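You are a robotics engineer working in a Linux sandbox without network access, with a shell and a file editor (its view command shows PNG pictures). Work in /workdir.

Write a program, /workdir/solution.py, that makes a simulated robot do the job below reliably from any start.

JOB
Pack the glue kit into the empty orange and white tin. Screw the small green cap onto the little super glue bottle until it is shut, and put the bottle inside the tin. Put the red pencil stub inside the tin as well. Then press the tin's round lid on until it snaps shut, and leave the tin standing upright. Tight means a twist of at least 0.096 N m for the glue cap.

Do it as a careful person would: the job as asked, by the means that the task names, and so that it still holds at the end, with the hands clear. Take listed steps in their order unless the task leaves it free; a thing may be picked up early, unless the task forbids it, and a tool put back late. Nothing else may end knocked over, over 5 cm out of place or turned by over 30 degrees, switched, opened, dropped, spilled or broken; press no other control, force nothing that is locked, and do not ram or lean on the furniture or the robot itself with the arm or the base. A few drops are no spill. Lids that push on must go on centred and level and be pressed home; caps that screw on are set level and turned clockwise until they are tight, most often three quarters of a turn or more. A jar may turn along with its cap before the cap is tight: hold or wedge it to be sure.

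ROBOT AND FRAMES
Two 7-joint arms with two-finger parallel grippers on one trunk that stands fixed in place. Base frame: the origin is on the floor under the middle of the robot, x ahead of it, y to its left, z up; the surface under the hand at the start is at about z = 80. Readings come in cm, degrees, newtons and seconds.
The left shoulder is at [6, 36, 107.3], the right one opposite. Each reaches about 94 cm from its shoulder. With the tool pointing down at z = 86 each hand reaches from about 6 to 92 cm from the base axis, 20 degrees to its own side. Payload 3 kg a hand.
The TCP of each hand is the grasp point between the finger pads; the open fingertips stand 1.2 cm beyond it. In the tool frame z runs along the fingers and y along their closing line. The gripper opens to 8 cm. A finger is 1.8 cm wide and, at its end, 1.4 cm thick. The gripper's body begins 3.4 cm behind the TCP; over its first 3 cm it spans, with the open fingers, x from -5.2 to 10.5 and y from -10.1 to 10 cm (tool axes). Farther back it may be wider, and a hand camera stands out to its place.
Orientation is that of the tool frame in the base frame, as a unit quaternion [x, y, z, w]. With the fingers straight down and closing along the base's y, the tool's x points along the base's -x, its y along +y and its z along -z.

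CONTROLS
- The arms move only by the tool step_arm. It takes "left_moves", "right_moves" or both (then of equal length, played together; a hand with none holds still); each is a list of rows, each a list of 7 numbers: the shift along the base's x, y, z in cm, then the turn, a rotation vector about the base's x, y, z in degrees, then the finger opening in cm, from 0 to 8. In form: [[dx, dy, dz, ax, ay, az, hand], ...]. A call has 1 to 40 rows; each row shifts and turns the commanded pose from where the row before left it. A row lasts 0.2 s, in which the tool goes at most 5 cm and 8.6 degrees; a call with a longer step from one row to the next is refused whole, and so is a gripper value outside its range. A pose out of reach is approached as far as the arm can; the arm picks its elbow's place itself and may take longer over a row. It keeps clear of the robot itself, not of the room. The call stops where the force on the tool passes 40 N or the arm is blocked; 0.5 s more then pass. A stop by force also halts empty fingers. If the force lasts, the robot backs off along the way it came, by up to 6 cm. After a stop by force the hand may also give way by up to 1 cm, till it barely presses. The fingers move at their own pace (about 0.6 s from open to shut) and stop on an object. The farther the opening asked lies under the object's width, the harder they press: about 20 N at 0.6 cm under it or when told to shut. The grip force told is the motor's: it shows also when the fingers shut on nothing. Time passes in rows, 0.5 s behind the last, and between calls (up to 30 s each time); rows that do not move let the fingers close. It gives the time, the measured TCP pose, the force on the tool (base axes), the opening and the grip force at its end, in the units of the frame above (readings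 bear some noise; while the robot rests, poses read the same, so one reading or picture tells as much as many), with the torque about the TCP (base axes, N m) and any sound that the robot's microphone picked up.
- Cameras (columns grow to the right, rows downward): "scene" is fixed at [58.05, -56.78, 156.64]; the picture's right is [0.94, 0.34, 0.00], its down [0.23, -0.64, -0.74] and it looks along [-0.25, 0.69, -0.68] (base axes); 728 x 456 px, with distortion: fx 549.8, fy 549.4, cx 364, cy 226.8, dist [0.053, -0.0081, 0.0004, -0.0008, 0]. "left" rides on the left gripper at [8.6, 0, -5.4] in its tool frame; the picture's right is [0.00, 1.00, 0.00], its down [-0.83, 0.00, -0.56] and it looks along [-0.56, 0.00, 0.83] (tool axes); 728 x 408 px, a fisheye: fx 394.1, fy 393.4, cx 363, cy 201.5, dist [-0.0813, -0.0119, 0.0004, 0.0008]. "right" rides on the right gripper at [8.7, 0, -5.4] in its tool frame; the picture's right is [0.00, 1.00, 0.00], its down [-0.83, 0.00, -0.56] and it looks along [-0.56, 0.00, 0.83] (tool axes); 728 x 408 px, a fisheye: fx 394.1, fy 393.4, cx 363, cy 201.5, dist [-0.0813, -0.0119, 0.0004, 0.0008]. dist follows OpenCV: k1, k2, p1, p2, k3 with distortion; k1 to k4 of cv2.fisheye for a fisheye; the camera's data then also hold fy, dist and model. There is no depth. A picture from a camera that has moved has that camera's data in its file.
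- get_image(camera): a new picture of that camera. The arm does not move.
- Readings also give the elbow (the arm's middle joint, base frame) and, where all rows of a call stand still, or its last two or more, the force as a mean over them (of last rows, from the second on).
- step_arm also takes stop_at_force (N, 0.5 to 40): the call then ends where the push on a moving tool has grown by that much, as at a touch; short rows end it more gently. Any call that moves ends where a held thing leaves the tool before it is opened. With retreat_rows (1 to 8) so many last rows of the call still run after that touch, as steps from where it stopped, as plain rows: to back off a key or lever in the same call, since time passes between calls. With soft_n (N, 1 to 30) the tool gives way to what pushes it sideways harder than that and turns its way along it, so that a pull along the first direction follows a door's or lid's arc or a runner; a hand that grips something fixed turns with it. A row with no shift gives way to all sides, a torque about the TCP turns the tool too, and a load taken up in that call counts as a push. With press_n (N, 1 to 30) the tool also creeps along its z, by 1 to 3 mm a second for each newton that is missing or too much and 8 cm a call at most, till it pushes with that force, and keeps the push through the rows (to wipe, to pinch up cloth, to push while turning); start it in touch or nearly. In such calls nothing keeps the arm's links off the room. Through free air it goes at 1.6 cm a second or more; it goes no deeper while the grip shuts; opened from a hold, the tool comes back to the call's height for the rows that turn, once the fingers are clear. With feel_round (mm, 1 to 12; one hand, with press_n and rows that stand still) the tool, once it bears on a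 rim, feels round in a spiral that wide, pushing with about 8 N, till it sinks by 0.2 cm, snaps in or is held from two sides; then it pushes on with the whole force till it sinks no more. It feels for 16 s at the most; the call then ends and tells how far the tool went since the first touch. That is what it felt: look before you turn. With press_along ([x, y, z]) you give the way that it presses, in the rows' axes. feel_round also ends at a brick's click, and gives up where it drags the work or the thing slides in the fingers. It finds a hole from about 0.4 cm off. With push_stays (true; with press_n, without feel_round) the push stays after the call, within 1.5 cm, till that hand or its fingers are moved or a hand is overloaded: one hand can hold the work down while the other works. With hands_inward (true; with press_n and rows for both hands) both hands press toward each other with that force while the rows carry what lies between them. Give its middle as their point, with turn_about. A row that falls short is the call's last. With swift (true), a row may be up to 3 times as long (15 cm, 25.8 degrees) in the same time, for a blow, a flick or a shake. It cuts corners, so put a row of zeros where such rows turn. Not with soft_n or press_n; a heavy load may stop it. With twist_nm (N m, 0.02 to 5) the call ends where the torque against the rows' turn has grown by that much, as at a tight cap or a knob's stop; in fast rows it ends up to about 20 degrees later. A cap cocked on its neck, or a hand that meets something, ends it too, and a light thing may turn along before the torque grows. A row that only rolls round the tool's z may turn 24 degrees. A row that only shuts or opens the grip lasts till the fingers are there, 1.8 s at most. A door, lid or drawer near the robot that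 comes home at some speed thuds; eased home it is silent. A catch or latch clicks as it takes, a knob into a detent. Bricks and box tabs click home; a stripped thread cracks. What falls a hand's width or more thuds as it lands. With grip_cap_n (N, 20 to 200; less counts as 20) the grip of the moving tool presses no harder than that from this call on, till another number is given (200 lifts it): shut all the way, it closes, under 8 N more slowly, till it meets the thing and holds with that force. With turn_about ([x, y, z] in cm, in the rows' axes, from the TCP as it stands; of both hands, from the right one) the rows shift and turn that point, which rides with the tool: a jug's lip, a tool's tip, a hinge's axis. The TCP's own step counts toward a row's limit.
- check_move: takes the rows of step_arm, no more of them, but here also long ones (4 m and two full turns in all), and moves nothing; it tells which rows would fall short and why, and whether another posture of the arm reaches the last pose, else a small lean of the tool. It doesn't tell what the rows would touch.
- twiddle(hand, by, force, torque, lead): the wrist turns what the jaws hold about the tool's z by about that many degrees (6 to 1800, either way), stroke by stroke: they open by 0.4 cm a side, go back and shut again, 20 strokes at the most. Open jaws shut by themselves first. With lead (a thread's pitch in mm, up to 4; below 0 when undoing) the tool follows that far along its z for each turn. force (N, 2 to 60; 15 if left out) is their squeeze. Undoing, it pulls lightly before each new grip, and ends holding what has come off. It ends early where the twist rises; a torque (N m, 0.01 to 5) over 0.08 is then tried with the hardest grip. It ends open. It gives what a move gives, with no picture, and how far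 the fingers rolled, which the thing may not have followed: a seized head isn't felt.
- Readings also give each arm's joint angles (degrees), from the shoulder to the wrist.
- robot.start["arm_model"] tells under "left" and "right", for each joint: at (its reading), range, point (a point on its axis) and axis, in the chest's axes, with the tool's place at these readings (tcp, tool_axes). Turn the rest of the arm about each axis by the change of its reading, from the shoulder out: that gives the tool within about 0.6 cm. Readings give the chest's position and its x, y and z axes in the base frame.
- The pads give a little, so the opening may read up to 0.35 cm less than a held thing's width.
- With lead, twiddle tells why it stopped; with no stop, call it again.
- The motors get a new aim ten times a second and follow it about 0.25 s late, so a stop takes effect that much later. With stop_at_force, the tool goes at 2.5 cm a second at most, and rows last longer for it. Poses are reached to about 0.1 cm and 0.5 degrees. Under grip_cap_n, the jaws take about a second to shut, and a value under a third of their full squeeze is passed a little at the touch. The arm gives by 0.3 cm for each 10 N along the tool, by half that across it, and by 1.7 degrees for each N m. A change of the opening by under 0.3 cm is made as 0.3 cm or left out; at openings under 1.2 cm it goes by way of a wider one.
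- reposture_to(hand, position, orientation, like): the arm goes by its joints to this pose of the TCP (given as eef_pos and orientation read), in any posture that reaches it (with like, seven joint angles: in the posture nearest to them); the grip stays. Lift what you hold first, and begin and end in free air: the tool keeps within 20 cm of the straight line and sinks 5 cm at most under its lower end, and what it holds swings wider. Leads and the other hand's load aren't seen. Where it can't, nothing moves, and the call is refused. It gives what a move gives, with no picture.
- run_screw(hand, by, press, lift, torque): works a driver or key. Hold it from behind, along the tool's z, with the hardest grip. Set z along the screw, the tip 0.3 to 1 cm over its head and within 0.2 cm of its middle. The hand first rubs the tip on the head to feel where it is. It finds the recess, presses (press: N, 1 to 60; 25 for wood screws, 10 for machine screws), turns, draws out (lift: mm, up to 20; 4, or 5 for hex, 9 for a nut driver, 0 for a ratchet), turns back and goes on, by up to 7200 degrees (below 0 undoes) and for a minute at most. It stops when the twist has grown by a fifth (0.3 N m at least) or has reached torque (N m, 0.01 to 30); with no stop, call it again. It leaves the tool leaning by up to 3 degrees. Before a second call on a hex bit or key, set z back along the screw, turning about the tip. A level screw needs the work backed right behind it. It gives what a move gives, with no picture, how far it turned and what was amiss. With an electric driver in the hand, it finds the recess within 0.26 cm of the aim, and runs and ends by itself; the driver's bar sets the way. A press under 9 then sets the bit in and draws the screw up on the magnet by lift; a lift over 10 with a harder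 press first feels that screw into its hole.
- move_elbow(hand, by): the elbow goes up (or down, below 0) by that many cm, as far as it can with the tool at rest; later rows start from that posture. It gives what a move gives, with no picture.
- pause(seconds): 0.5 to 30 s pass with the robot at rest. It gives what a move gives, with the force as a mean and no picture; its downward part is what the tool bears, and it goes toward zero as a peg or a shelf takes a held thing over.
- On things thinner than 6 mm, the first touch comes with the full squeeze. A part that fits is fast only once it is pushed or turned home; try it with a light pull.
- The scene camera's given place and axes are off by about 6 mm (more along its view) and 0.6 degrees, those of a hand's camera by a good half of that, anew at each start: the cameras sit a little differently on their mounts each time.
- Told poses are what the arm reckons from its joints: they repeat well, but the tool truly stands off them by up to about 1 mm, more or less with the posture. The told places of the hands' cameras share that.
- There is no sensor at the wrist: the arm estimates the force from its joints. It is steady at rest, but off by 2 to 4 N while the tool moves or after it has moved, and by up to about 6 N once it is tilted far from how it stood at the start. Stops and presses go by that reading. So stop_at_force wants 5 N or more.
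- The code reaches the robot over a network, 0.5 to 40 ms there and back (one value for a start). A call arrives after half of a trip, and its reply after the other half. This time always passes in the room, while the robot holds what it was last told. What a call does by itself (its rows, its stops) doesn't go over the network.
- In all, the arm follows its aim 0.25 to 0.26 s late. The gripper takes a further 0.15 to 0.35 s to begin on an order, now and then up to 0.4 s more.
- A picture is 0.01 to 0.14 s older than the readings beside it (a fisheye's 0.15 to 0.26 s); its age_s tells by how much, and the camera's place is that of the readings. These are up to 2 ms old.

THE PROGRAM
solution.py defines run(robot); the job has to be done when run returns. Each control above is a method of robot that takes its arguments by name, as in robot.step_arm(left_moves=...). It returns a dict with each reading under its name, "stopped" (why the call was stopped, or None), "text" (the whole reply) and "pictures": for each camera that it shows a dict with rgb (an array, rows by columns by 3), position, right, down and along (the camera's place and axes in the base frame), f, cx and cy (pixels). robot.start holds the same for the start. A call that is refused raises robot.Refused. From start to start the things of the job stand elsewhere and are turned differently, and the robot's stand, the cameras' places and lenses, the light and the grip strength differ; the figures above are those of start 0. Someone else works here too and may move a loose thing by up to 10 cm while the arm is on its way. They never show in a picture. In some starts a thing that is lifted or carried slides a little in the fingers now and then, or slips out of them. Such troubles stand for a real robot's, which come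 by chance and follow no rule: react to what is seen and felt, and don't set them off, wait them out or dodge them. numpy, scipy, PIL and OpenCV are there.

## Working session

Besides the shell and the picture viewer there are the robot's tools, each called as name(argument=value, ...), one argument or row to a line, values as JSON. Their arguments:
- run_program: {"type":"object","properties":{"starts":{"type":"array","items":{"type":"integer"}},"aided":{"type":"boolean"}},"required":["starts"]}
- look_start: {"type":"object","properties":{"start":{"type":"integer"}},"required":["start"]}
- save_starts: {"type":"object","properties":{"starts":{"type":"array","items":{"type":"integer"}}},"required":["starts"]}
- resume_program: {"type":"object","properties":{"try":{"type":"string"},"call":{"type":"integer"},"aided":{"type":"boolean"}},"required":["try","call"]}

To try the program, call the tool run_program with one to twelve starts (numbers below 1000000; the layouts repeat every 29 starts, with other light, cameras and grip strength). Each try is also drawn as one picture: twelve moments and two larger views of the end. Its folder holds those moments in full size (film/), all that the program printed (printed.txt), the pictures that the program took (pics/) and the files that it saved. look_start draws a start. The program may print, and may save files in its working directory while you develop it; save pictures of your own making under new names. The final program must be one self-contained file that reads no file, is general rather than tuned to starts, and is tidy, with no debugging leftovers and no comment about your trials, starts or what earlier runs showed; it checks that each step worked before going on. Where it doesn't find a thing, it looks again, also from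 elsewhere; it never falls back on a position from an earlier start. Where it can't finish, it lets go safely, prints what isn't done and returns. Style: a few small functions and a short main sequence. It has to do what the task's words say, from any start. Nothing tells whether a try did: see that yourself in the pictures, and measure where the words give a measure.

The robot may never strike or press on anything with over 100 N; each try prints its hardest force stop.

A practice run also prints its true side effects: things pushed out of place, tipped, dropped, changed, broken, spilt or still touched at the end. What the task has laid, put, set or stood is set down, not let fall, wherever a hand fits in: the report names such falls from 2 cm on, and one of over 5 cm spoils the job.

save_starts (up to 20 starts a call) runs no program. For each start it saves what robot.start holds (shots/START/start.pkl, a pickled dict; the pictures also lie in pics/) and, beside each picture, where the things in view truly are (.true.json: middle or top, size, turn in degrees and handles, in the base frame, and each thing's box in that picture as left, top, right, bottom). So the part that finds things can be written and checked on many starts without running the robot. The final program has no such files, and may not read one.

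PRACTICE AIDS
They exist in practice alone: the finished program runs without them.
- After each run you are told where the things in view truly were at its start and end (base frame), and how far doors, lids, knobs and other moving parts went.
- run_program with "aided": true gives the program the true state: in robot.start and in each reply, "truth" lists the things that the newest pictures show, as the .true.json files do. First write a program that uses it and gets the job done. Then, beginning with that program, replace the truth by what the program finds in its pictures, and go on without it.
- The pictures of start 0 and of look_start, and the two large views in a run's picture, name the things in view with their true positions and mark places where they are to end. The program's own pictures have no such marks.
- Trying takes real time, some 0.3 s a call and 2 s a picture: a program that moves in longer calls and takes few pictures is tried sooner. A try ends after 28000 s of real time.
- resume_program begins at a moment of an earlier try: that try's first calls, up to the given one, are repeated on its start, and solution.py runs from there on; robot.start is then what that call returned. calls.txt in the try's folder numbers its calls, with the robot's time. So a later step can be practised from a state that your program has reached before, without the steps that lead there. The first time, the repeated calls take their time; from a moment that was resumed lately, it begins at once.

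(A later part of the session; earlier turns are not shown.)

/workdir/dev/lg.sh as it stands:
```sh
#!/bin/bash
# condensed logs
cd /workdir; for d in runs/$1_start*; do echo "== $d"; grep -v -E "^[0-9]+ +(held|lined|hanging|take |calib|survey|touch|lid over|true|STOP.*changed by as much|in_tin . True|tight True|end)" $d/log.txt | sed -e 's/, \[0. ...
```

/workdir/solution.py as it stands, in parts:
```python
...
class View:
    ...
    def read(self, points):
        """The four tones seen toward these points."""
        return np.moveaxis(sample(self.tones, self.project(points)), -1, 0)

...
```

run_program(
  starts=[26,55,84,16,45,116,48,49,51,52],
  aided=true,
)

```text
start 26: the program ran to its end; ended at 518 s after 373 calls; force stops 0; side effects: none; picture: runs/048_start26/film.png
truly, at the start (base frame, cm): super glue bottle middle [46.8, -3.4, 83.9], turned -42.0 degrees; wood varnish tin middle [36.9, -10.4, 85.8], turned 6.0 degrees; pencil stub middle [55.1, -34.6, 80.4], turned -127.0 degrees; lid middle [48.0, -28.0, 80.2], turned -90.0 degrees; glue cap middle [52.0, 20.0, 81.4], turned -90.0 degrees; sanding block middle [62.5, -17.0, 81.5], turned -82.0 degrees; torn glue card middle [65.6, -34.7, 80.0], turned -15.0 degrees
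truly, at the end (base frame, cm): wood varnish tin middle [38.8, -1.7, 85.8], turned 11.0 degrees; maple test piece middle [64.0, -63.5, 80.9], turned -86.0 degrees; torn glue card middle [65.6, -34.7, 80.0], turned -15.0 degrees
truly, parts that move: bar clamp pad slides from -3 (shut) to 28 (open) mm: 0 at the start, 0 to 0 on the way, 0 at the end; bar clamp screw handle turns from -432 (shut) to 4032 (open) degrees: 0 at the start, 0 to 0 on the way, 0 at the end; bar clamp clutch lever turns from 0 (shut) to 14 (open) degrees: -0 at the start, -0 to -0 on the way, -0 at the end; bar clamp jaw slides from 30 (shut) to 325 (open) mm: 122.5 at the start, 122.5 to 122.5 on the way, 122.5 at the end; caliper slider slides from 0 (shut) to 150 (open) mm: 0 at the start, 0 to 0 on the way, 0 at the end
Beginning pack_glue again because the tin is not where it was.

start 55: the program ran to its end; ended at 530 s after 369 calls; force stops 0; side effects: none; picture: runs/048_start55/film.png
truly, at the start (base frame, cm): super glue bottle middle [46.8, -3.4, 83.9], turned -42.0 degrees; wood varnish tin middle [36.9, -10.4, 85.8], turned 6.0 degrees; pencil stub middle [55.1, -34.6, 80.4], turned -127.0 degrees; glue cap middle [52.0, 20.0, 81.4], turned -90.0 degrees; torn glue card middle [65.6, -34.7, 80.0], turned -15.0 degrees; lid middle [48.0, -28.0, 80.2], turned -90.0 degrees; sanding block middle [62.5, -17.0, 81.5], turned -82.0 degrees; card shim middle [78.5, -32.5, 80.0], turned -78.0 degrees; card shim middle [81.0, -38.5, 80.0], turned -110.0 degrees; bar clamp pad middle [80.6, -18.6, 81.3], slid to 0.0 (shut -0.3, open 2.8); bar clamp screw handle middle [76.4, -7.9, 81.3], turned to 0.0 degrees (shut -432.0, open 4032.0)
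truly, at the end (base frame, cm): super glue bottle middle [40.7, 0.2, 84.3], turned 27.0 degrees; wood varnish tin middle [39.9, 0.9, 85.8], turned 11.0 degrees; maple test piece middle [64.0, -63.5, 80.9], turned -86.0 degrees; torn glue card middle [65.6, -34.7, 80.0], turned -15.0 degrees
truly, parts that move: bar clamp pad slides from -3 (shut) to 28 (open) mm: 0 at the start, 0 to 0 on the way, 0 at the end; bar clamp screw handle turns from -432 (shut) to 4032 (open) degrees: 0 at the start, 0 to 0 on the way, 0 at the end; bar clamp clutch lever turns from 0 (shut) to 14 (open) degrees: -0 at the start, -0 to -0 on the way, -0 at the end; bar clamp jaw slides from 30 (shut) to 325 (open) mm: 122.5 at the start, 122.5 to 122.5 on the way, 122.5 at the end; caliper slider slides from 0 (shut) to 150 (open) mm: 0 at the start, 0 to 0 on the way, 0 at the end
Beginning pack_glue again because the tin is not where it was.
Beginning pack_glue again because there is no free place for the tin.

start 84: the program ran to its end; ended at 439 s after 320 calls; force stops 0; side effects: none; picture: runs/048_start84/film.png
truly, at the start (base frame, cm): super glue bottle middle [46.8, -3.4, 83.9], turned -42.0 degrees; wood varnish tin middle [36.9, -10.4, 85.8], turned 6.0 degrees; pencil stub middle [55.1, -34.6, 80.4], turned -127.0 degrees; lid middle [48.0, -28.0, 80.2], turned -90.0 degrees; torn glue card middle [65.6, -34.7, 80.0], turned -15.0 degrees; glue cap middle [52.0, 20.0, 81.4], turned -90.0 degrees
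truly, at the end (base frame, cm): super glue bottle middle [39.4, 0.1, 84.3], turned 26.0 degrees; wood varnish tin middle [38.9, 0.9, 85.8], turned -1.0 degrees; maple test piece middle [64.0, -63.5, 80.9], turned -86.0 degrees; torn glue card middle [65.6, -34.7, 80.0], turned -15.0 degrees
truly, parts that move: bar clamp screw handle turns from -432 (shut) to 4032 (open) degrees: 0 at the start, 0 to 0 on the way, 0 at the end; bar clamp pad slides from -3 (shut) to 28 (open) mm: 0 at the start, 0 to 0 on the way, 0 at the end; bar clamp clutch lever turns from 0 (shut) to 14 (open) degrees: -0 at the start, -0 to -0 on the way, -0 at the end; bar clamp jaw slides from 30 (shut) to 325 (open) mm: 122.5 at the start, 122.5 to 122.5 on the way, 122.5 at the end; caliper slider slides from 0 (shut) to 150 (open) mm: 0 at the start, 0 to 0 on the way, 0 at the end

start 16: the program ran to its end; ended at 428 s after 297 calls; force stops 0; side effects: none; picture: runs/048_start16/film.png
truly, at the start (base frame, cm): super glue bottle middle [72.2, 34.9, 83.9], turned -65.0 degrees; wood varnish tin middle [46.8, 19.1, 85.8], turned -57.0 degrees; pencil stub middle [40.7, 4.9, 80.4], turned -51.0 degrees; glue cap middle [52.0, 30.0, 81.4], turned -90.0 degrees; sanding block middle [62.5, -7.0, 81.5], turned -82.0 degrees; pine spacer block middle [76.5, 45.0, 80.9], turned -10.0 degrees
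truly, at the end (base frame, cm): wood varnish tin middle [40.2, 20.2, 85.8], turned -58.0 degrees; lid middle [40.2, 20.2, 91.9], turned -90.0 degrees; glue cap middle [41.1, 19.4, 87.1], turned 148.0 degrees; maple test piece middle [64.0, -53.5, 80.9], turned -86.0 degrees
truly, parts that move: bar clamp screw handle turns from -432 (shut) to 4032 (open) degrees: 0 at the start, 0 to 0 on the way, 0 at the end; bar clamp pad slides from -3 (shut) to 28 (open) mm: 0 at the start, 0 to 0 on the way, 0 at the end; bar clamp clutch lever turns from 0 (shut) to 14 (open) degrees: -0 at the start, -0 to -0 on the way, -0 at the end; bar clamp jaw slides from 30 (shut) to 325 (open) mm: 122.5 at the start, 122.5 to 122.5 on the way, 122.5 at the end; caliper slider slides from 0 (shut) to 150 (open) mm: 0 at the start, 0 to 0 on the way, 0 at the end; caliper power button slides from 0 (shut) to 1 (open) mm: -0 at the start, -0 to -0 on the way, -0 at the end; caliper zero button slides from 0 (shut) to 1 (open) mm: -0 at the start, -0 to -0 on the way, -0 at the end

start 45: the program ran to its end; ended at 437 s after 313 calls; force stops 0; side effects: none; picture: runs/048_start45/film.png
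truly, at the start (base frame, cm): super glue bottle middle [72.2, 34.9, 83.9], turned -65.0 degrees; wood varnish tin middle [46.8, 19.1, 85.8], turned -57.0 degrees; pencil stub middle [40.7, 4.9, 80.4], turned -51.0 degrees; glue cap middle [52.0, 30.0, 81.4], turned -90.0 degrees; sanding block middle [62.5, -7.0, 81.5], turned -82.0 degrees; lid middle [48.0, -18.0, 80.2], turned -90.0 degrees; pine spacer block middle [76.5, 45.0, 80.9], turned -10.0 degrees
truly, at the end (base frame, cm): super glue bottle middle [40.9, 19.4, 84.3], turned -7.0 degrees; wood varnish tin middle [40.1, 20.1, 85.8], turned -57.0 degrees; lid middle [40.1, 20.1, 91.9], turned -90.0 degrees; glue cap middle [40.9, 19.4, 87.1], turned 151.0 degrees; maple test piece middle [64.0, -53.5, 80.9], turned -86.0 degrees
truly, parts that move: bar clamp screw handle turns from -432 (shut) to 4032 (open) degrees: 0 at the start, 0 to 0 on the way, 0 at the end; bar clamp pad slides from -3 (shut) to 28 (open) mm: 0 at the start, 0 to 0 on the way, 0 at the end; bar clamp clutch lever turns from 0 (shut) to 14 (open) degrees: -0 at the start, -0 to -0 on the way, -0 at the end; bar clamp jaw slides from 30 (shut) to 325 (open) mm: 122.5 at the start, 122.5 to 122.5 on the way, 122.5 at the end; caliper slider slides from 0 (shut) to 150 (open) mm: 0 at the start, 0 to 0 on the way, 0 at the end; caliper power button slides from 0 (shut) to 1 (open) mm: -0 at the start, -0 to -0 on the way, -0 at the end; caliper zero button slides from 0 (shut) to 1 (open) mm: -0 at the start, -0 to -0 on the way, -0 at the end

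start 116: the program ran to its end; ended at 419 s after 304 calls; force stops 0; side effects: none; picture: runs/048_start116/film.png
truly, at the start (base frame, cm): super glue bottle middle [59.0, 43.9, 83.9], turned 48.0 degrees; wood varnish tin middle [38.9, -1.5, 85.8], turned 120.0 degrees; pencil stub middle [48.5, 16.2, 80.4], turned -35.0 degrees; sanding block middle [62.5, -7.0, 81.5], turned -82.0 degrees; bar clamp screw handle middle [76.4, 2.1, 81.3], turned to 0.0 degrees (shut -432.0, open 4032.0); bar clamp pad middle [80.6, -8.6, 81.3], slid to 0.0 (shut -0.3, open 2.8); bar clamp clutch lever middle [83.1, -2.9, 81.3], turned to -0.0 degrees (shut 0.0, open 14.0); torn glue card middle [65.6, -24.7, 80.0], turned -15.0 degrees; bar clamp jaw middle [84.6, -4.1, 81.3], slid to 12.25 (shut 3.0, open 32.5); lid middle [48.0, -18.0, 80.2], turned -90.0 degrees; bar clamp middle [81.9, -0.8, 81.3], turned -68.0 degrees; card shim middle [78.5, -22.5, 80.0], turned -78.0 degrees; glue cap middle [52.0, 30.0, 81.4], turned -90.0 degrees
truly, at the end (base frame, cm): super glue bottle middle [39.5, 9.8, 84.3], turned 80.0 degrees; wood varnish tin middle [38.9, 10.6, 85.8], turned 118.0 degrees; maple test piece middle [64.0, -53.5, 80.9], turned -86.0 degrees; lid middle [38.9, 10.6, 91.9], turned -90.0 degrees
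truly, parts that move: bar clamp screw handle turns from -432 (shut) to 4032 (open) degrees: 0 at the start, 0 to 0 on the way, 0 at the end; bar clamp pad slides from -3 (shut) to 28 (open) mm: 0 at the start, 0 to 0 on the way, 0 at the end; bar clamp clutch lever turns from 0 (shut) to 14 (open) degrees: -0 at the start, -0 to -0 on the way, -0 at the end; bar clamp jaw slides from 30 (shut) to 325 (open) mm: 122.5 at the start, 122.5 to 122.5 on the way, 122.5 at the end; caliper slider slides from 0 (shut) to 150 (open) mm: 0 at the start, 0 to 0 on the way, 0 at the end; caliper power button slides from 0 (shut) to 1 (open) mm: -0 at the start, -0 to -0 on the way, -0 at the end; caliper zero button slides from 0 (shut) to 1 (open) mm: -0 at the start, -0 to -0 on the way, -0 at the end

start 48: the program ran to its end; ended at 402 s after 289 calls; force stops 0; side effects: none; picture: runs/048_start48/film.png
truly, at the start (base frame, cm): super glue bottle middle [69.2, 26.7, 83.9], turned 66.0 degrees; wood varnish tin middle [37.4, 11.3, 85.8], turned 42.0 degrees; pencil stub middle [36.2, -31.3, 80.4], turned -81.0 degrees; glue cap middle [52.0, 20.0, 81.4], turned -90.0 degrees; sanding block middle [62.5, -17.0, 81.5], turned -82.0 degrees; lid middle [48.0, -28.0, 80.2], turned -90.0 degrees; bar clamp screw handle middle [76.4, -7.9, 81.3], turned to 0.0 degrees (shut -432.0, open 4032.0); torn glue card middle [65.6, -34.7, 80.0], turned -15.0 degrees; bar clamp pad middle [80.6, -18.6, 81.3], slid to 0.0 (shut -0.3, open 2.8)
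truly, at the end (base frame, cm): super glue bottle middle [37.9, 10.5, 84.3], turned 111.0 degrees; wood varnish tin middle [37.4, 11.3, 85.8], turned 42.0 degrees; lid middle [37.4, 11.3, 91.9], turned -90.0 degrees; maple test piece middle [64.0, -63.5, 80.9], turned -86.0 degrees; torn glue card middle [65.6, -34.7, 80.0], turned -15.0 degrees
truly, parts that move: bar clamp screw handle turns from -432 (shut) to 4032 (open) degrees: 0 at the start, 0 to 0 on the way, 0 at the end; bar clamp pad slides from -3 (shut) to 28 (open) mm: 0 at the start, 0 to 0 on the way, 0 at the end; bar clamp clutch lever turns from 0 (shut) to 14 (open) degrees: -0 at the start, -0 to -0 on the way, -0 at the end; bar clamp jaw slides from 30 (shut) to 325 (open) mm: 122.5 at the start, 122.5 to 122.5 on the way, 122.5 at the end; caliper slider slides from 0 (shut) to 150 (open) mm: 0 at the start, 0 to 0 on the way, 0 at the end

start 49: the program ran to its end; ended at 441 s after 308 calls; force stops 0; side effects: none; picture: runs/048_start49/film.png
truly, at the start (base frame, cm): super glue bottle middle [63.3, -0.8, 83.9], turned 158.0 degrees; wood varnish tin middle [54.6, 3.1, 85.8], turned 94.0 degrees; pencil stub middle [49.2, -12.4, 80.4], turned -162.0 degrees; glue cap middle [52.0, 20.0, 81.4], turned -90.0 degrees; sanding block middle [62.5, -17.0, 81.5], turned -82.0 degrees; lid middle [48.0, -28.0, 80.2], turned -90.0 degrees
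truly, at the end (base frame, cm): super glue bottle middle [45.8, 6.2, 84.3], turned -124.0 degrees; wood varnish tin middle [45.2, 6.9, 85.8], turned 93.0 degrees; maple test piece middle [64.0, -63.5, 80.9], turned -86.0 degrees; torn glue card middle [65.6, -34.7, 80.0], turned -15.0 degrees
truly, parts that move: bar clamp screw handle turns from -432 (shut) to 4032 (open) degrees: 0 at the start, 0 to 0 on the way, 0 at the end; bar clamp pad slides from -3 (shut) to 28 (open) mm: 0 at the start, 0 to 0 on the way, 0 at the end; bar clamp clutch lever turns from 0 (shut) to 14 (open) degrees: -0 at the start, -0 to -0 on the way, -0 at the end; bar clamp jaw slides from 30 (shut) to 325 (open) mm: 122.5 at the start, 122.5 to 122.5 on the way, 122.5 at the end; caliper slider slides from 0 (shut) to 150 (open) mm: 0 at the start, 0 to 0 on the way, 0 at the end; caliper power button slides from 0 (shut) to 1 (open) mm: -0 at the start, -0 to -0 on the way, -0 at the end; caliper zero button slides from 0 (shut) to 1 (open) mm: -0 at the start, -0 to -0 on the way, -0 at the end

start 51: the program ran to its end; ended at 456 s after 319 calls; force stops 0; side effects: none; picture: runs/048_start51/film.png
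truly, at the start (base frame, cm): super glue bottle middle [59.3, 24.3, 83.9], turned -114.0 degrees; wood varnish tin middle [56.7, 14.7, 85.8], turned -108.0 degrees; pencil stub middle [46.2, 8.3, 80.4], turned 94.0 degrees; sanding block middle [62.5, -12.0, 81.5], turned -82.0 degrees; bar clamp screw handle middle [76.4, -2.9, 81.3], turned to 0.0 degrees (shut -432.0, open 4032.0); bar clamp pad middle [80.6, -13.6, 81.3], slid to 0.0 (shut -0.3, open 2.8); bar clamp clutch lever middle [83.1, -7.9, 81.3], turned to -0.0 degrees (shut 0.0, open 14.0); bar clamp jaw middle [84.6, -9.1, 81.3], slid to 12.25 (shut 3.0, open 32.5); bar clamp middle [81.9, -5.8, 81.3], turned -68.0 degrees; torn glue card middle [65.6, -29.7, 80.0], turned -15.0 degrees; card shim middle [78.5, -27.5, 80.0], turned -78.0 degrees; lid middle [48.0, -23.0, 80.2], turned -90.0 degrees; glue cap middle [52.0, 25.0, 81.4], turned -90.0 degrees; digital caliper middle [90.4, 3.1, 80.4], turned -89.0 degrees; card shim middle [81.0, -33.5, 80.0], turned -110.0 degrees
truly, at the end (base frame, cm): wood varnish tin middle [65.2, 5.4, 85.8], turned -109.0 degrees; maple test piece middle [64.0, -58.5, 80.9], turned -86.0 degrees
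truly, parts that move: bar clamp screw handle turns from -432 (shut) to 4032 (open) degrees: 0 at the start, 0 to 0 on the way, 0 at the end; bar clamp pad slides from -3 (shut) to 28 (open) mm: 0 at the start, 0 to 0 on the way, 0 at the end; bar clamp clutch lever turns from 0 (shut) to 14 (open) degrees: -0 at the start, -0 to -0 on the way, -0 at the end; bar clamp jaw slides from 30 (shut) to 325 (open) mm: 122.5 at the start, 122.5 to 122.5 on the way, 122.5 at the end; caliper slider slides from 0 (shut) to 150 (open) mm: 0 at the start, 0 to 0 on the way, 0 at the end; caliper zero button slides from 0 (shut) to 1 (open) mm: -0 at the start, -0 to -0 on the way, -0 at the end; caliper power button slides from 0 (shut) to 1 (open) mm: -0 at the start, -0 to -0 on the way, -0 at the end
Beginning pack_glue again because the tin is not where it was.

start 52: the program ran to its end; ended at 641 s after 442 calls; force stops 0; side effects: none; picture: runs/048_start52/film.png
truly, at the start (base frame, cm): super glue bottle middle [67.4, 20.1, 83.9], turned 102.0 degrees; wood varnish tin middle [48.8, -5.2, 85.8], turned 73.0 degrees; pencil stub middle [41.9, -16.5, 80.4], turned 62.0 degrees; glue cap middle [57.0, 25.0, 81.4], turned -90.0 degrees; sanding block middle [67.5, -12.0, 81.5], turned -82.0 degrees; lid middle [53.0, -23.0, 80.2], turned -90.0 degrees; torn glue card middle [70.6, -29.7, 80.0], turned -15.0 degrees; bar clamp pad middle [85.6, -13.6, 81.3], slid to 0.0 (shut -0.3, open 2.8); bar clamp screw handle middle [81.4, -2.9, 81.3], turned to 0.0 degrees (shut -432.0, open 4032.0); card shim middle [83.5, -27.5, 80.0], turned -78.0 degrees
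truly, at the end (base frame, cm): wood varnish tin middle [44.9, 6.0, 85.8], turned 75.0 degrees
truly, parts that move: bar clamp pad slides from -3 (shut) to 28 (open) mm: 0 at the start, 0 to 0 on the way, 0 at the end; bar clamp screw handle turns from -432 (shut) to 4032 (open) degrees: 0 at the start, 0 to 0 on the way, 0 at the end; bar clamp clutch lever turns from 0 (shut) to 14 (open) degrees: -0 at the start, -0 to -0 on the way, -0 at the end; bar clamp jaw slides from 30 (shut) to 325 (open) mm: 122.5 at the start, 122.5 to 122.5 on the way, 122.5 at the end; caliper slider slides from 0 (shut) to 150 (open) mm: 0 at the start, 0 to 0 on the way, 0 at the end; caliper power button slides from 0 (shut) to 1 (open) mm: -0 at the start, -0 to -0 on the way, -0 at the end; caliper zero button slides from 0 (shut) to 1 (open) mm: -0 at the start, -0 to -0 on the way, -0 at the end
Beginning pack_pencil again because the pencil is not where it was.
Beginning pack_pencil again because the pencil is not seen in the tin.
Beginning shut_tin again because the lid is not between the hands.
```

```bash
cd /workdir; dev/lg.sh 048 150 | grep -v released; grep -h -E "touch carry|   true" runs/048*/log.txt | cut -c1-110
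```

```text
== runs/048_start116
328 tin moved [38.8, 10.4, 80.0] [38.83, 10.55, 80.0] err [-0.07, 0.05, 0.0]
402 lid offset [-0.09, -0.08, 0.0]
412 HEARD heard: snap _run_module_as_main>_run_code>shut_tin>press_lid>move>move_all>play call 299
414 shut [0.0, 0.0] 91.80 0
== runs/048_start16
78 tin moved [40.0, 20.0, 80.0] [40.21, 20.05, 80.0] err [0.11, -0.05, 0.0]
410 lid offset [-0.04, -0.13, 0.0]
422 HEARD heard: snap _run_module_as_main>_run_code>shut_tin>press_lid>move>move_all>play call 292
424 shut [0.0, 0.0] 91.80 0
== runs/048_start26
63 TROUBLE the tin is not where it was
63    at pack_glue>make_room>move_tin>aim>sight [41.07, -12.91, 97.72] 4.00 [40.02, -47.87, 113.98] 8.00  16 call 46
121 tin moved [38.8, 11.6, 80.0] [38.94, 11.53, 80.0] err [0.14, -0.07, 0.0]
332 tin moved [38.8, -18.4, 80.0] [38.78, -18.36, 80.0] err [-0.02, 0.04, 0.0]
421 tin moved [38.8, -1.6, 80.0] [38.79, -1.65, 80.0] err [-0.01, -0.05, 0.0]
502 lid offset [-0.09, -0.14, 0.0]
512 HEARD heard: snap _run_module_as_main>_run_code>shut_tin>press_lid>move>move_all>play call 368
514 shut [0.0, 0.0] 91.80 0
== runs/048_start45
81 tin moved [40.0, 20.0, 80.0] [40.2, 19.94, 80.0] err [0.1, -0.06, 0.0]
419 lid offset [-0.06, -0.07, 0.0]
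431 HEARD heard: snap _run_module_as_main>_run_code>shut_tin>press_lid>move>move_all>play call 308
432 shut [0.0, 0.0] 91.80 0
== runs/048_start48
385 lid offset [-0.06, -0.01, 0.0]
396 HEARD heard: snap _run_module_as_main>_run_code>shut_tin>press_lid>move>move_all>play call 284
398 shut [0.0, 0.0] 91.80 0
== runs/048_start49
80 tin moved [44.8, 6.8, 80.0] [44.87, 6.67, 80.0] err [-0.13, -0.13, 0.0]
424 lid offset [-0.02, -0.06, 0.0]
435 HEARD heard: snap _run_module_as_main>_run_code>shut_tin>press_lid>move>move_all>play call 303
437 shut [0.0, 0.0] 91.80 0
== runs/048_start51
66 TROUBLE the tin is not where it was
66    at pack_glue>make_room>move_tin>aim>sight [52.1, 17.38, 97.59] 3.99 [39.95, -47.95, 114.06] 8.02  16 call 46
122 tin moved [65.2, 5.6, 80.0] [65.37, 5.75, 80.0] err [0.27, 0.35, 0.0]
439 lid offset [-0.12, 0.02, 0.0]
450 HEARD heard: snap _run_module_as_main>_run_code>shut_tin>press_lid>move>move_all>play call 314
452 shut [0.0, 0.0] 91.80 0
== runs/048_start52
79 tin moved [44.8, 5.6, 80.0] [44.68, 5.76, 80.0] err [-0.02, -0.04, 0.0]
284 TROUBLE the pencil is not where it was
284    at pack_pencil>take_pencil>aim>sight [41.66, -17.07, 83.48] 3.01 [40.0, -48.02, 113.92] 8.00  43 call 206
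357 in_tin 1 False
357 TROUBLE the pencil is not seen in the tin
357    at pack_pencil [41.88, 2.01, 97.93] 8.00 [40.06, -48.08, 113.95] 8.00  55 call 255
485 TROUBLE the lid is not between the hands
485    at shut_tin>lay_lid [53.07, -8.76, 99.91] 8.00 [53.09, -36.94, 99.99] 8.00  81 call 346
603 lid offset [-0.07, -0.17, 0.0]
622 lid offset [-0.06, -0.12, 0.0]
635 HEARD heard: snap _run_module_as_main>_run_code>shut_tin>press_lid>move>move_all>play call 437
637 shut [0.0, 0.0] 91.80 0
== runs/048_start55
62 TROUBLE the tin is not where it was
62    at pack_glue>make_room>move_tin>aim>sight [34.32, -6.48, 97.69] 4.00 [40.06, -47.91, 114.0] 8.01  16 call 46
95 TROUBLE there is no free place for the tin
95    at pack_glue>make_room [64.87, 16.01, 116.08] 8.01 [64.81, -16.0, 116.04] 8.01  24 call 68
167 tin moved [38.8, -19.6, 80.0] [39.43, -19.75, 80.0] err [0.53, -0.25, 0.0]
376 tin moved [40.0, 0.8, 80.0] [39.87, 0.83, 80.0] err [-0.03, 0.03, 0.0]
514 lid offset [-0.08, -0.02, 0.0]
524 HEARD heard: snap _run_module_as_main>_run_code>shut_tin>press_lid>move>move_all>play call 364
526 shut [0.0, 0.0] 91.80 0
== runs/048_start84
81 tin moved [40.0, 12.8, 80.0] [39.8, 13.09, 80.0] err [-0.2, 0.19, 0.0]
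286 tin moved [38.8, 0.8, 80.0] [38.95, 0.88, 80.0] err [0.15, -0.02, 0.0]
424 lid offset [-0.1, -0.04, 0.0]
434 HEARD heard: snap _run_module_as_main>_run_code>shut_tin>press_lid>move>move_all>play call 315
436 shut [0.0, 0.0] 91.80 0
387   touch carry [38.9, 10.54, 93.32] 93.33 [1.6, 8.5, 0.2] [1.2, -6.0, -1.0]
402    true [0.0, 0.0] 91.90 0
395   touch carry [40.24, 19.94, 93.44] 93.42 [-1.5, 10.1, 1.1] [2.0, -9.1, -0.3]
410    true [0.0, 0.0] 91.90 0
488   touch carry [38.78, -1.52, 93.37] 93.39 [-1.5, 3.0, -0.2] [-1.3, -4.3, -0.9]
502    true [0.0, 0.0] 91.90 0
404   touch carry [40.18, 19.9, 93.34] 93.35 [-0.4, 9.3, 0.9] [0.5, -6.9, 1.3]
419    true [0.0, 0.0] 91.90 0
371   touch carry [37.41, 11.28, 93.34] 93.36 [-0.6, 7.5, 1.8] [-0.3, -3.9, 0.3]
385    true [0.0, 0.0] 91.90 0
408   touch carry [44.98, 6.86, 93.38] 93.39 [-0.2, 7.4, 0.4] [-1.8, -6.0, 0.2]
424    true [0.0, 0.0] 91.90 0
424   touch carry [65.28, 5.46, 93.47] 93.43 [0.4, 6.4, -0.6] [2.6, -5.4, 1.1]
439    true [0.0, 0.0] 91.90 0
587   touch carry [44.8, 5.68, 93.31] 93.33 [0.9, 8.0, 0.9] [-0.2, -7.1, -0.3]
603    true [0.0, 0.0] 91.90 0
622    true [0.0, 0.0] 91.90 0
498   touch carry [39.82, 0.81, 93.4] 93.43 [0.0, 8.1, -0.7] [0.1, -9.5, -1.9]
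514    true [0.0, 0.0] 91.90 0
409   touch carry [39.08, 0.9, 93.4] 93.42 [0.0, 8.5, -1.0] [-0.2, -9.4, 1.8]
424    true [0.0, 0.0] 91.90 0
```

```bash
cd /workdir && cat dev/final.sh && dev/final.sh && wc -l solution.py && python3 -c "import ast;ast.parse(open('solution.py').read())" && ls runs | tail -20
```

```text
#!/bin/bash
# builds the clean solution.py
cd /workdir; cat src/[a-f]_*.py | grep -v -E '^\s*note\(' > solution.py; python3 -c "import ast;ast.parse(open('solution.py').read())"; wc -l solution.py; grep -n "note" solution.py
1238 solution.py
```

```bash
cd /workdir && cat src/a_head.py src/b_arms.py src/c_view.py
```

```text
"""Packs the glue kit: caps the glue, stows it and the pencil in the tin, and shuts the tin.

Units are cm, degrees, newtons. A hand's pose is (place, yaw, tilt): at yaw 0 its camera looks
along +x, and a positive tilt swings the fingers that way.
"""
import contextlib

import cv2
import numpy as np
from scipy.optimize import least_squares
from scipy.spatial.transform import Rotation

TABLE = 80.0
FINGER = 1.2            # the fingertips stand this far beyond the TCP
TRAVEL = 97.0           # an empty hand at this height clears everything on the bench
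TIN_TOP, TIN_R = TABLE + 11.7, 5.3
LID_REST = TIN_TOP + 0.22   # height of the lid's underside when it lies on the tin
CAP_H = 2.8
CAP_SHUT = 5.35         # height of the shut cap's lower edge over the bottle's foot
WIDTHS = {"cap": 1.57, "bottle": 2.43, "pencil": 0.65, "tin": 0.38}     # as the jaws read them
RADII = {"cap": 0.8, "fitted cap": 1.3, "bottle": 1.3, "pencil": 2.5, "tin": TIN_R, "lid": 5.3, "laid lid": TIN_R}
TIGHT = 0.096           # N m
HANDS = ("left", "right")
SIDE = {"left": 1, "right": -1}
OTHER = {"left": "right", "right": "left"}
UP, UPRIGHT = np.array([0.0, 0.0, 1.0]), Rotation.identity()
FLIP = Rotation.from_euler("y", 180, degrees=True)      # from a tool's frame to that of a thing hanging in it
GREEN, RED, GREY, LIGHT = range(4)      # a picture's tones, each 0 on the bench's wood
OUTLINE = 120           # points along an outline
CELL, GRID_SIZE = 0.4, (170, 290)       # the spots of the bench that are searched
GRID = np.c_[np.indices(GRID_SIZE).reshape(2, -1).T * CELL + [22, -58], np.full(np.prod(GRID_SIZE), TABLE)]


class Trouble(Exception):
    """A step did not work out and has to be begun again."""


def at(xy, z):
    return np.array([xy[0], xy[1], z], float)


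def heading(yaw):
    return np.array([np.cos(np.radians(yaw)), np.sin(np.radians(yaw)), 0.0])


def bearing(v):
    return float(np.degrees(np.arctan2(v[1], v[0])))


def near_turn(angle, to):
    """The angle, plus whole turns, that lies nearest to `to`."""
    return to + (angle - to + 180) % 360 - 180


def in_line(angle, to):
    """The angle, plus half turns, that lies nearest to `to`."""
    return to + (angle - to + 90) % 180 - 90


def dist(a, b):
    return float(np.hypot(a[0] - b[0], a[1] - b[1]))


def attitude(yaw, tilt=0.0):
    return Rotation.from_euler("ZY", [yaw, 180 - tilt], degrees=True)


# ---------------------------------------------------------------- the arms

class Arms:
    """The robot's controls, in terms of poses to go to."""

    def __init__(self, robot):
        self.robot = robot
        self.state = robot.start
        self.opening = {hand: 8.0 for hand in HANDS}
        self.load = {hand: None for hand in HANDS}
        self.handled = set()
        self.shoulder = {hand: np.array(robot.start["arm_model"][hand]["point"][0][:2]) for hand in HANDS}
        self.sounds = ""

    def call(self, control, **args):
        try:
            reply = getattr(self.robot, control)(**args)
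        except self.robot.Refused as why:
            raise Trouble(f"the robot refused {control}: {why}")
        self.state = {**self.state, **reply}
        self.sounds += " ".join(line for line in reply["text"].splitlines() if line.startswith("heard"))
        return reply

    def place(self, hand):
        return np.array(self.state[hand + "_eef_pos"])

    def rotation(self, hand):
        return Rotation.from_quat(self.state[hand + "_orientation"])

    def width(self, hand):
        return self.state[hand + "_grip_width"]

    def outward(self, hand, xy):
        return bearing(np.subtract(xy[:2], self.shoulder[hand]))

    def angles(self, hand):
        """The hand's yaw, counted on through whole turns as its last joint does, and its tilt."""
        _, side, along = self.rotation(hand).as_matrix().T
        yaw = bearing(side) - 90
        tilt = np.degrees(np.arctan2(along @ heading(yaw), -along[2]))
        by_joint = self.outward(hand, self.place(hand)) + SIDE[hand] * self.state[hand + "_joint angles"][6]
        return near_turn(yaw, by_joint), float(tilt)

    def wrist_yaws(self, hand, xy, yaws):
        """Those of the yaws that the wrist can take at this place, the easiest first."""
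        middle = self.outward(hand, xy) - SIDE[hand] * 45
        yaws = sorted((near_turn(yaw, middle) for yaw in yaws), key=lambda yaw: abs(yaw - middle))
        return [yaw for yaw in yaws if abs(yaw - middle) <= 145]

    def spare_reach(self, hand, xy):
        return min(dist(xy, self.shoulder[hand]) - 29, 78 - dist(xy, self.shoulder[hand]))

    def rows(self, hand, place, yaw, tilt, count):
        yaw0, tilt0 = self.angles(hand)
        shift, last, rows = (place - self.place(hand)) / count, self.rotation(hand), []
        askew = (attitude(yaw0, tilt0).inv() * last).as_rotvec()
        for share in np.arange(1, count + 1) / count:
            now = attitude(yaw0 + share * (yaw - yaw0), tilt0 + share * (tilt - tilt0))
            now = now * Rotation.from_rotvec(askew * (1 - share))
            rows.append([*shift, *(now * last.inv()).as_rotvec(degrees=True), self.opening[hand]])
            last = now
        return rows

    def play(self, rows, **options):
        """Runs rows for one or both hands; tells whether a stop that was asked for ended them."""
        for first in range(0, len(next(iter(rows.values()))), 40):
            moves = {hand + "_moves": np.round(part[first:first + 40], 4).tolist() for hand, part in rows.items()}
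            stopped = self.call("step_arm", **moves, **options)["stopped"]
            if stopped and "stop_at_force" not in options:
                raise Trouble(f"a move ended early: {stopped}")
            if stopped:
                return True
        return False

    def move_all(self, goals, speed=4.5, slack=1.5, **options):
        """Takes each hand in a straight line to its (place, yaw, tilt); None keeps a value."""
        count, full = 1, {}
        for hand, goal in goals.items():
            now = (self.place(hand), *self.angles(hand))
            full[hand] = place, yaw, tilt = [old if new is None else new for old, new in zip(now, goal)]
            askew = np.degrees((attitude(*now[1:]).inv() * self.rotation(hand)).magnitude())
            way, turn = np.linalg.norm(place - now[0]), np.hypot(yaw - now[1], tilt - now[2]) + askew
            count = max(count, int(np.ceil(way / speed)), int(np.ceil(turn / 7.8)))
        stopped = self.play({hand: self.rows(hand, *goal, count) for hand, goal in full.items()}, **options)
        if not stopped and any(np.linalg.norm(self.place(hand) - goal[0]) > slack for hand, goal in full.items()):
            raise Trouble("a place is out of reach")
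        return stopped

    def move(self, hand, place=None, yaw=None, tilt=None, speed=4.5, **options):
        return self.move_all({hand: (place, yaw, tilt)}, speed, **options)

    def shift(self, shifts, speed):
        """Moves hands on from where they were last sent, so that a squeeze between them stays."""
        count = int(np.ceil(max(np.linalg.norm(way) for way in shifts.values()) / speed + 1e-6))
        self.play({hand: [[*way / count, 0, 0, 0, self.opening[hand]]] * count for hand, way in shifts.items()})

    def settle(self, hand, place, yaw):
        """Goes a short way with the hand upright, and corrects till it stands exactly over the place."""
        self.move(hand, place, yaw, 0.0, speed=0.8)
        for _ in range(10):
            if dist(self.place(hand), place) < 0.025:
                return
            self.shift({hand: 0.6 * (place - self.place(hand))}, 1.0)

    def rise(self, hand, z, speed=4.5):
        if self.place(hand)[2] < z - 0.3:
            self.move(hand, at(self.place(hand), z), speed=speed, slack=5)

    def travel(self, hand, place, yaw, tilt=0.0, over=TRAVEL):
        """Up, across at a safe height, and down."""
        self.rise(hand, over)
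        self.move(hand, at(place, max(place[2], over)), yaw, tilt)
        if place[2] < over:
            self.move(hand, place, yaw, tilt)

    def sink(self, hand, place, yaw=None):
        """Goes down through what should be free air."""
        if self.move(hand, place, yaw, speed=0.5, stop_at_force=10):
            raise Trouble("something is in the hand's way")

    def touch(self, hand, lowest, speed=0.07):
        """Sinks till the hand or its load meets something; tells whether it did."""
        return self.move(hand, at(self.place(hand), lowest), speed=speed, stop_at_force=5)

    def grip(self, hand, opening, **options):
        self.opening[hand], self.load[hand] = opening, None
        self.play({hand: [[0, 0, 0, 0, 0, 0, opening]]}, **options)

    def take(self, hand, name, force=200):
        self.grip(hand, 0, grip_cap_n=force)
        self.load[hand] = name
        self.handled.add(name)
        self.check_hold(hand)

    def holds(self, hand):
        return self.load[hand] is not None and abs(self.width(hand) - WIDTHS[self.load[hand]]) < 0.25

    def check_hold(self, hand):
        if not self.holds(hand):
            raise Trouble(f"the {self.load[hand]} is not in the fingers")

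    def roll(self, hand, angle, rate=20.0, **options):
        """Turns the hand about its own axis, clockwise as seen from the wrist."""
        count = int(np.ceil(abs(angle) / rate))
        turn = self.rotation(hand).apply(UP) * angle / count
        self.play({hand: [[0, 0, 0, *turn, self.opening[hand]]] * count}, **options)

    def park(self, hand):
        spot = np.array([40.0, SIDE[hand] * 48, 114.0])
        if np.linalg.norm(self.place(hand) - spot) > 1:
            self.rise(hand, TRAVEL + 5)
            self.move(hand, spot, 0.0, 0.0)


# ---------------------------------------------------------------- pictures and outlines

def sample(image, pixels):
    """The image's values at these pixels; NaN outside it."""
    flat = np.nan_to_num(pixels, nan=-9).reshape(-1, 2).astype(np.float32)
    rows = np.pad(flat, ((0, -len(flat) % 500), (0, 0))).reshape(-1, 500, 2)
    values = cv2.remap(image, rows, None, cv2.INTER_LINEAR, borderValue=(np.nan,) * 4)
    return values.reshape((-1,) + image.shape[2:])[:len(flat)].reshape(pixels.shape[:-1] + image.shape[2:])


class View:
    """A hand camera's picture, without the fingers. `mount` is the shift and turn that put its told pose right."""

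    def __init__(self, picture, mount, fingers):
        self.picture, self.mount = picture, mount
        self.axes = np.array([picture["right"], picture["down"], picture["along"]])
        self.rgb = picture["rgb"].astype(np.float32)
        red, green, blue = np.log(cv2.GaussianBlur(self.rgb, (0, 0), 0.8) + 8).transpose(2, 0, 1)
        warmth, hue, light = red - blue, red + blue - 2 * green, (red + green + blue) / 3
        wood = warmth > 0.5 * np.percentile(warmth, 90)
        hue -= np.median(hue[wood])
        grey = np.clip(1 - warmth / np.median(warmth[wood]), -1, 1)
        self.tones = np.dstack([np.minimum(-1.5 * hue, grey + 0.3), 1.2 * hue, grey, light - np.median(light[wood])])
        rows, columns = np.indices(grey.shape)
        hidden = np.uint8(np.hypot(columns - picture["cx"], rows - picture["cy"]) > 0.95 * picture["f"])
        for finger in fingers:
            cv2.fillPoly(hidden, [np.int32(self.outline(finger)[1])], 1)
        self.rgb[hidden > 0] = self.tones[hidden > 0] = np.nan

    def mask(self, tone, low, high):
        """0 where the tone is at `low`, 1 where it is at `high`."""
        return np.clip((self.tones[..., tone] - low) / (high - low), 0, 1)

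    def pose(self, mount=None):
        mount = self.mount if mount is None else mount
        return (self.picture["position"] + mount[:3] @ self.axes,
                Rotation.from_rotvec(mount[3:], degrees=True).as_matrix() @ self.axes)

    def project(self, points, mount=None):
        position, axes = self.pose(mount)
        seen, lens = (points - position) @ axes.T, self.picture
        off_axis = np.hypot(seen[..., 0], seen[..., 1]) + 1e-9
        angle = np.minimum(np.arctan2(off_axis, seen[..., 2]), 1.5)
        bent = angle * np.polyval([*lens["dist"][::-1], 1], angle ** 2) / off_axis
        return seen[..., :2] * bent[..., None] * [lens["f"], lens["fy"]] + [lens["cx"], lens["cy"]]

    def read(self, points):
        """The four tones seen toward these points."""
        return np.moveaxis(sample(self.tones, self.project(points)), -1, 0)

    def outline(self, solid, count=OUTLINE):
        """Points along a convex solid's outline, their pixels, and the outward normals there."""
        position, axes = self.pose()
        rays = (solid - position) / np.linalg.norm(solid - position, axis=1)[:, None]
        ahead = rays.mean(0)
        across = np.cross(axes[1], ahead)
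        flat = np.c_[rays @ across, rays @ np.cross(ahead, across)] / (rays @ ahead)[:, None]
        loop = cv2.convexHull(flat.astype(np.float32) * 1000, returnPoints=False).ravel()
        loop = np.r_[loop, loop[0]]
        way = np.r_[0, np.cumsum(np.linalg.norm(np.diff(rays[loop], axis=0), axis=1))]
        steps = np.linspace(0, way[-1], count, endpoint=False)
        points = np.stack([np.interp(steps, way, solid[loop, k]) for k in range(3)], 1)
        pixels = self.project(points)
        normals = (np.roll(pixels, -1, 0) - np.roll(pixels, 1, 0))[:, ::-1] * [1, -1]
        return points, pixels, normals / (np.linalg.norm(normals, axis=1)[:, None] + 1e-9)

    def contrast(self, solid, mask, shifts):
        """For each shift of the solid, how much more of the mask lies just inside its outline than outside."""
        points, _, normals = self.outline(solid, 48)
        pixels = self.project(points + shifts[:, None])
        return np.nan_to_num(sample(mask, pixels - 2.5 * normals) - sample(mask, pixels + 2.5 * normals)).mean(1)

    def edges(self, solid, reach):
        """Outline points, their normals, and the pixels of the sharpest edge within reach of each."""
        points, pixels, normals = self.outline(solid)
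        offsets = np.arange(-reach - 1.5, reach + 1.6, 0.5)
        lines = pixels[:, None] + offsets[:, None] * normals[:, None]
        along = normals[:, None, ::-1] * [-1, 1]
        colours = sum(sample(self.rgb, lines + k * along) for k in (-1, 0, 1)) / 3
        steps = np.linalg.norm(colours[:, 4:] - colours[:, :-4], axis=2)
        steps = np.where(np.isnan(steps).any(1)[:, None], 0, steps)
        best = np.argmax(steps[:, 1:-1], 1) + 1
        before, peak, after = (steps[np.arange(len(best)), best + k] for k in (-1, 0, 1))
        found = (peak > 14) & (peak >= before) & (peak >= after)
        shift = offsets[best + 2] + 0.25 * (after - before) / (2 * peak - before - after + 1e-6)
        return points[found], normals[found], (pixels + shift[:, None] * normals)[found]

    def misses(self, edges, points, mount=None):
        """How far the points lie off the edges found for them, in pixels."""
        _, normals, pixels = edges
        return ((self.project(points, mount) - pixels) * normals).sum(1)


def search(views, shape, place, spans, frame=UPRIGHT):
    """The place, within these spans along the frame's axes, where the shape stands out most, and its contrast."""
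    masks = [(view, frame.apply(solid), view.mask(*tone)) for view in views for solid, tone in shape]
    for share, count in ((1, 31), (0.1, 9)):
        steps = np.meshgrid(*[np.linspace(-span, span, count if span else 1) * share for span in spans])
        shifts = frame.apply(np.stack(steps, -1).reshape(-1, 3))
        scores = np.mean([view.contrast(solid + place, mask, shifts) for view, solid, mask in masks], 0)
        place = place + shifts[np.argmax(scores)]
    return place, scores.max()


def fit(views, shape, place, freedom=(1, 1, 0, 0, 0), frame=UPRIGHT):
    """Fits a shape's outlines to the edges in the views, from a close guess; gives its place and frame.

    `freedom` is how far it may be expected to lie off along the frame's axes, and to lean about the first two.
    """
    def moved(change):
        change = change * freedom
        return place + frame.apply(change[:3]), frame * Rotation.from_rotvec([*change[3:], 0], degrees=True)

    def residuals(change):
        origin, turn = moved(change)
        misses = [view.misses(edges, turn.apply(own) + origin) for view, edges, own in seen]
        return np.concatenate([*misses, 3 * change])

    change = np.zeros(5)
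    for reach in (3.5, 2.0):
        origin, turn = moved(change)
        seen = [(view, view.edges(turn.apply(solid) + origin, reach)) for view in views for solid, _ in shape]
        seen = [(view, edges, turn.inv().apply(edges[0] - origin)) for view, edges in seen if len(edges[0])]
        change = least_squares(residuals, change, loss="cauchy", f_scale=0.6).x
    return moved(change)


def fit_mount(views, shape, places):
    """The camera mount with which the views agree on one place of a thing, that place, and the worst miss."""
    def misses(x):
        return [view.misses(edges, edges[0] - place + [*x[6:], TABLE], x[:6]) for view, edges, place in seen]

    def residuals(x):
        return np.concatenate([*misses(x), np.tile(x[:6] * [0.55, 0.55, 0.55, 0.8, 0.8, 0.8], 40)])

    seen = [(view, view.edges(shape[0][0] + place, 3.0), place) for view, place in zip(views, places)]
    x = np.r_[views[0].mount, np.mean(places, 0)[:2]]
    for loss in ("soft_l1", "cauchy"):
        x = least_squares(residuals, x, loss=loss, f_scale=0.6).x
    return x[:6], at(x[6:], TABLE), max(np.median(abs(miss)) if len(miss) else np.inf for miss in misses(x))
```

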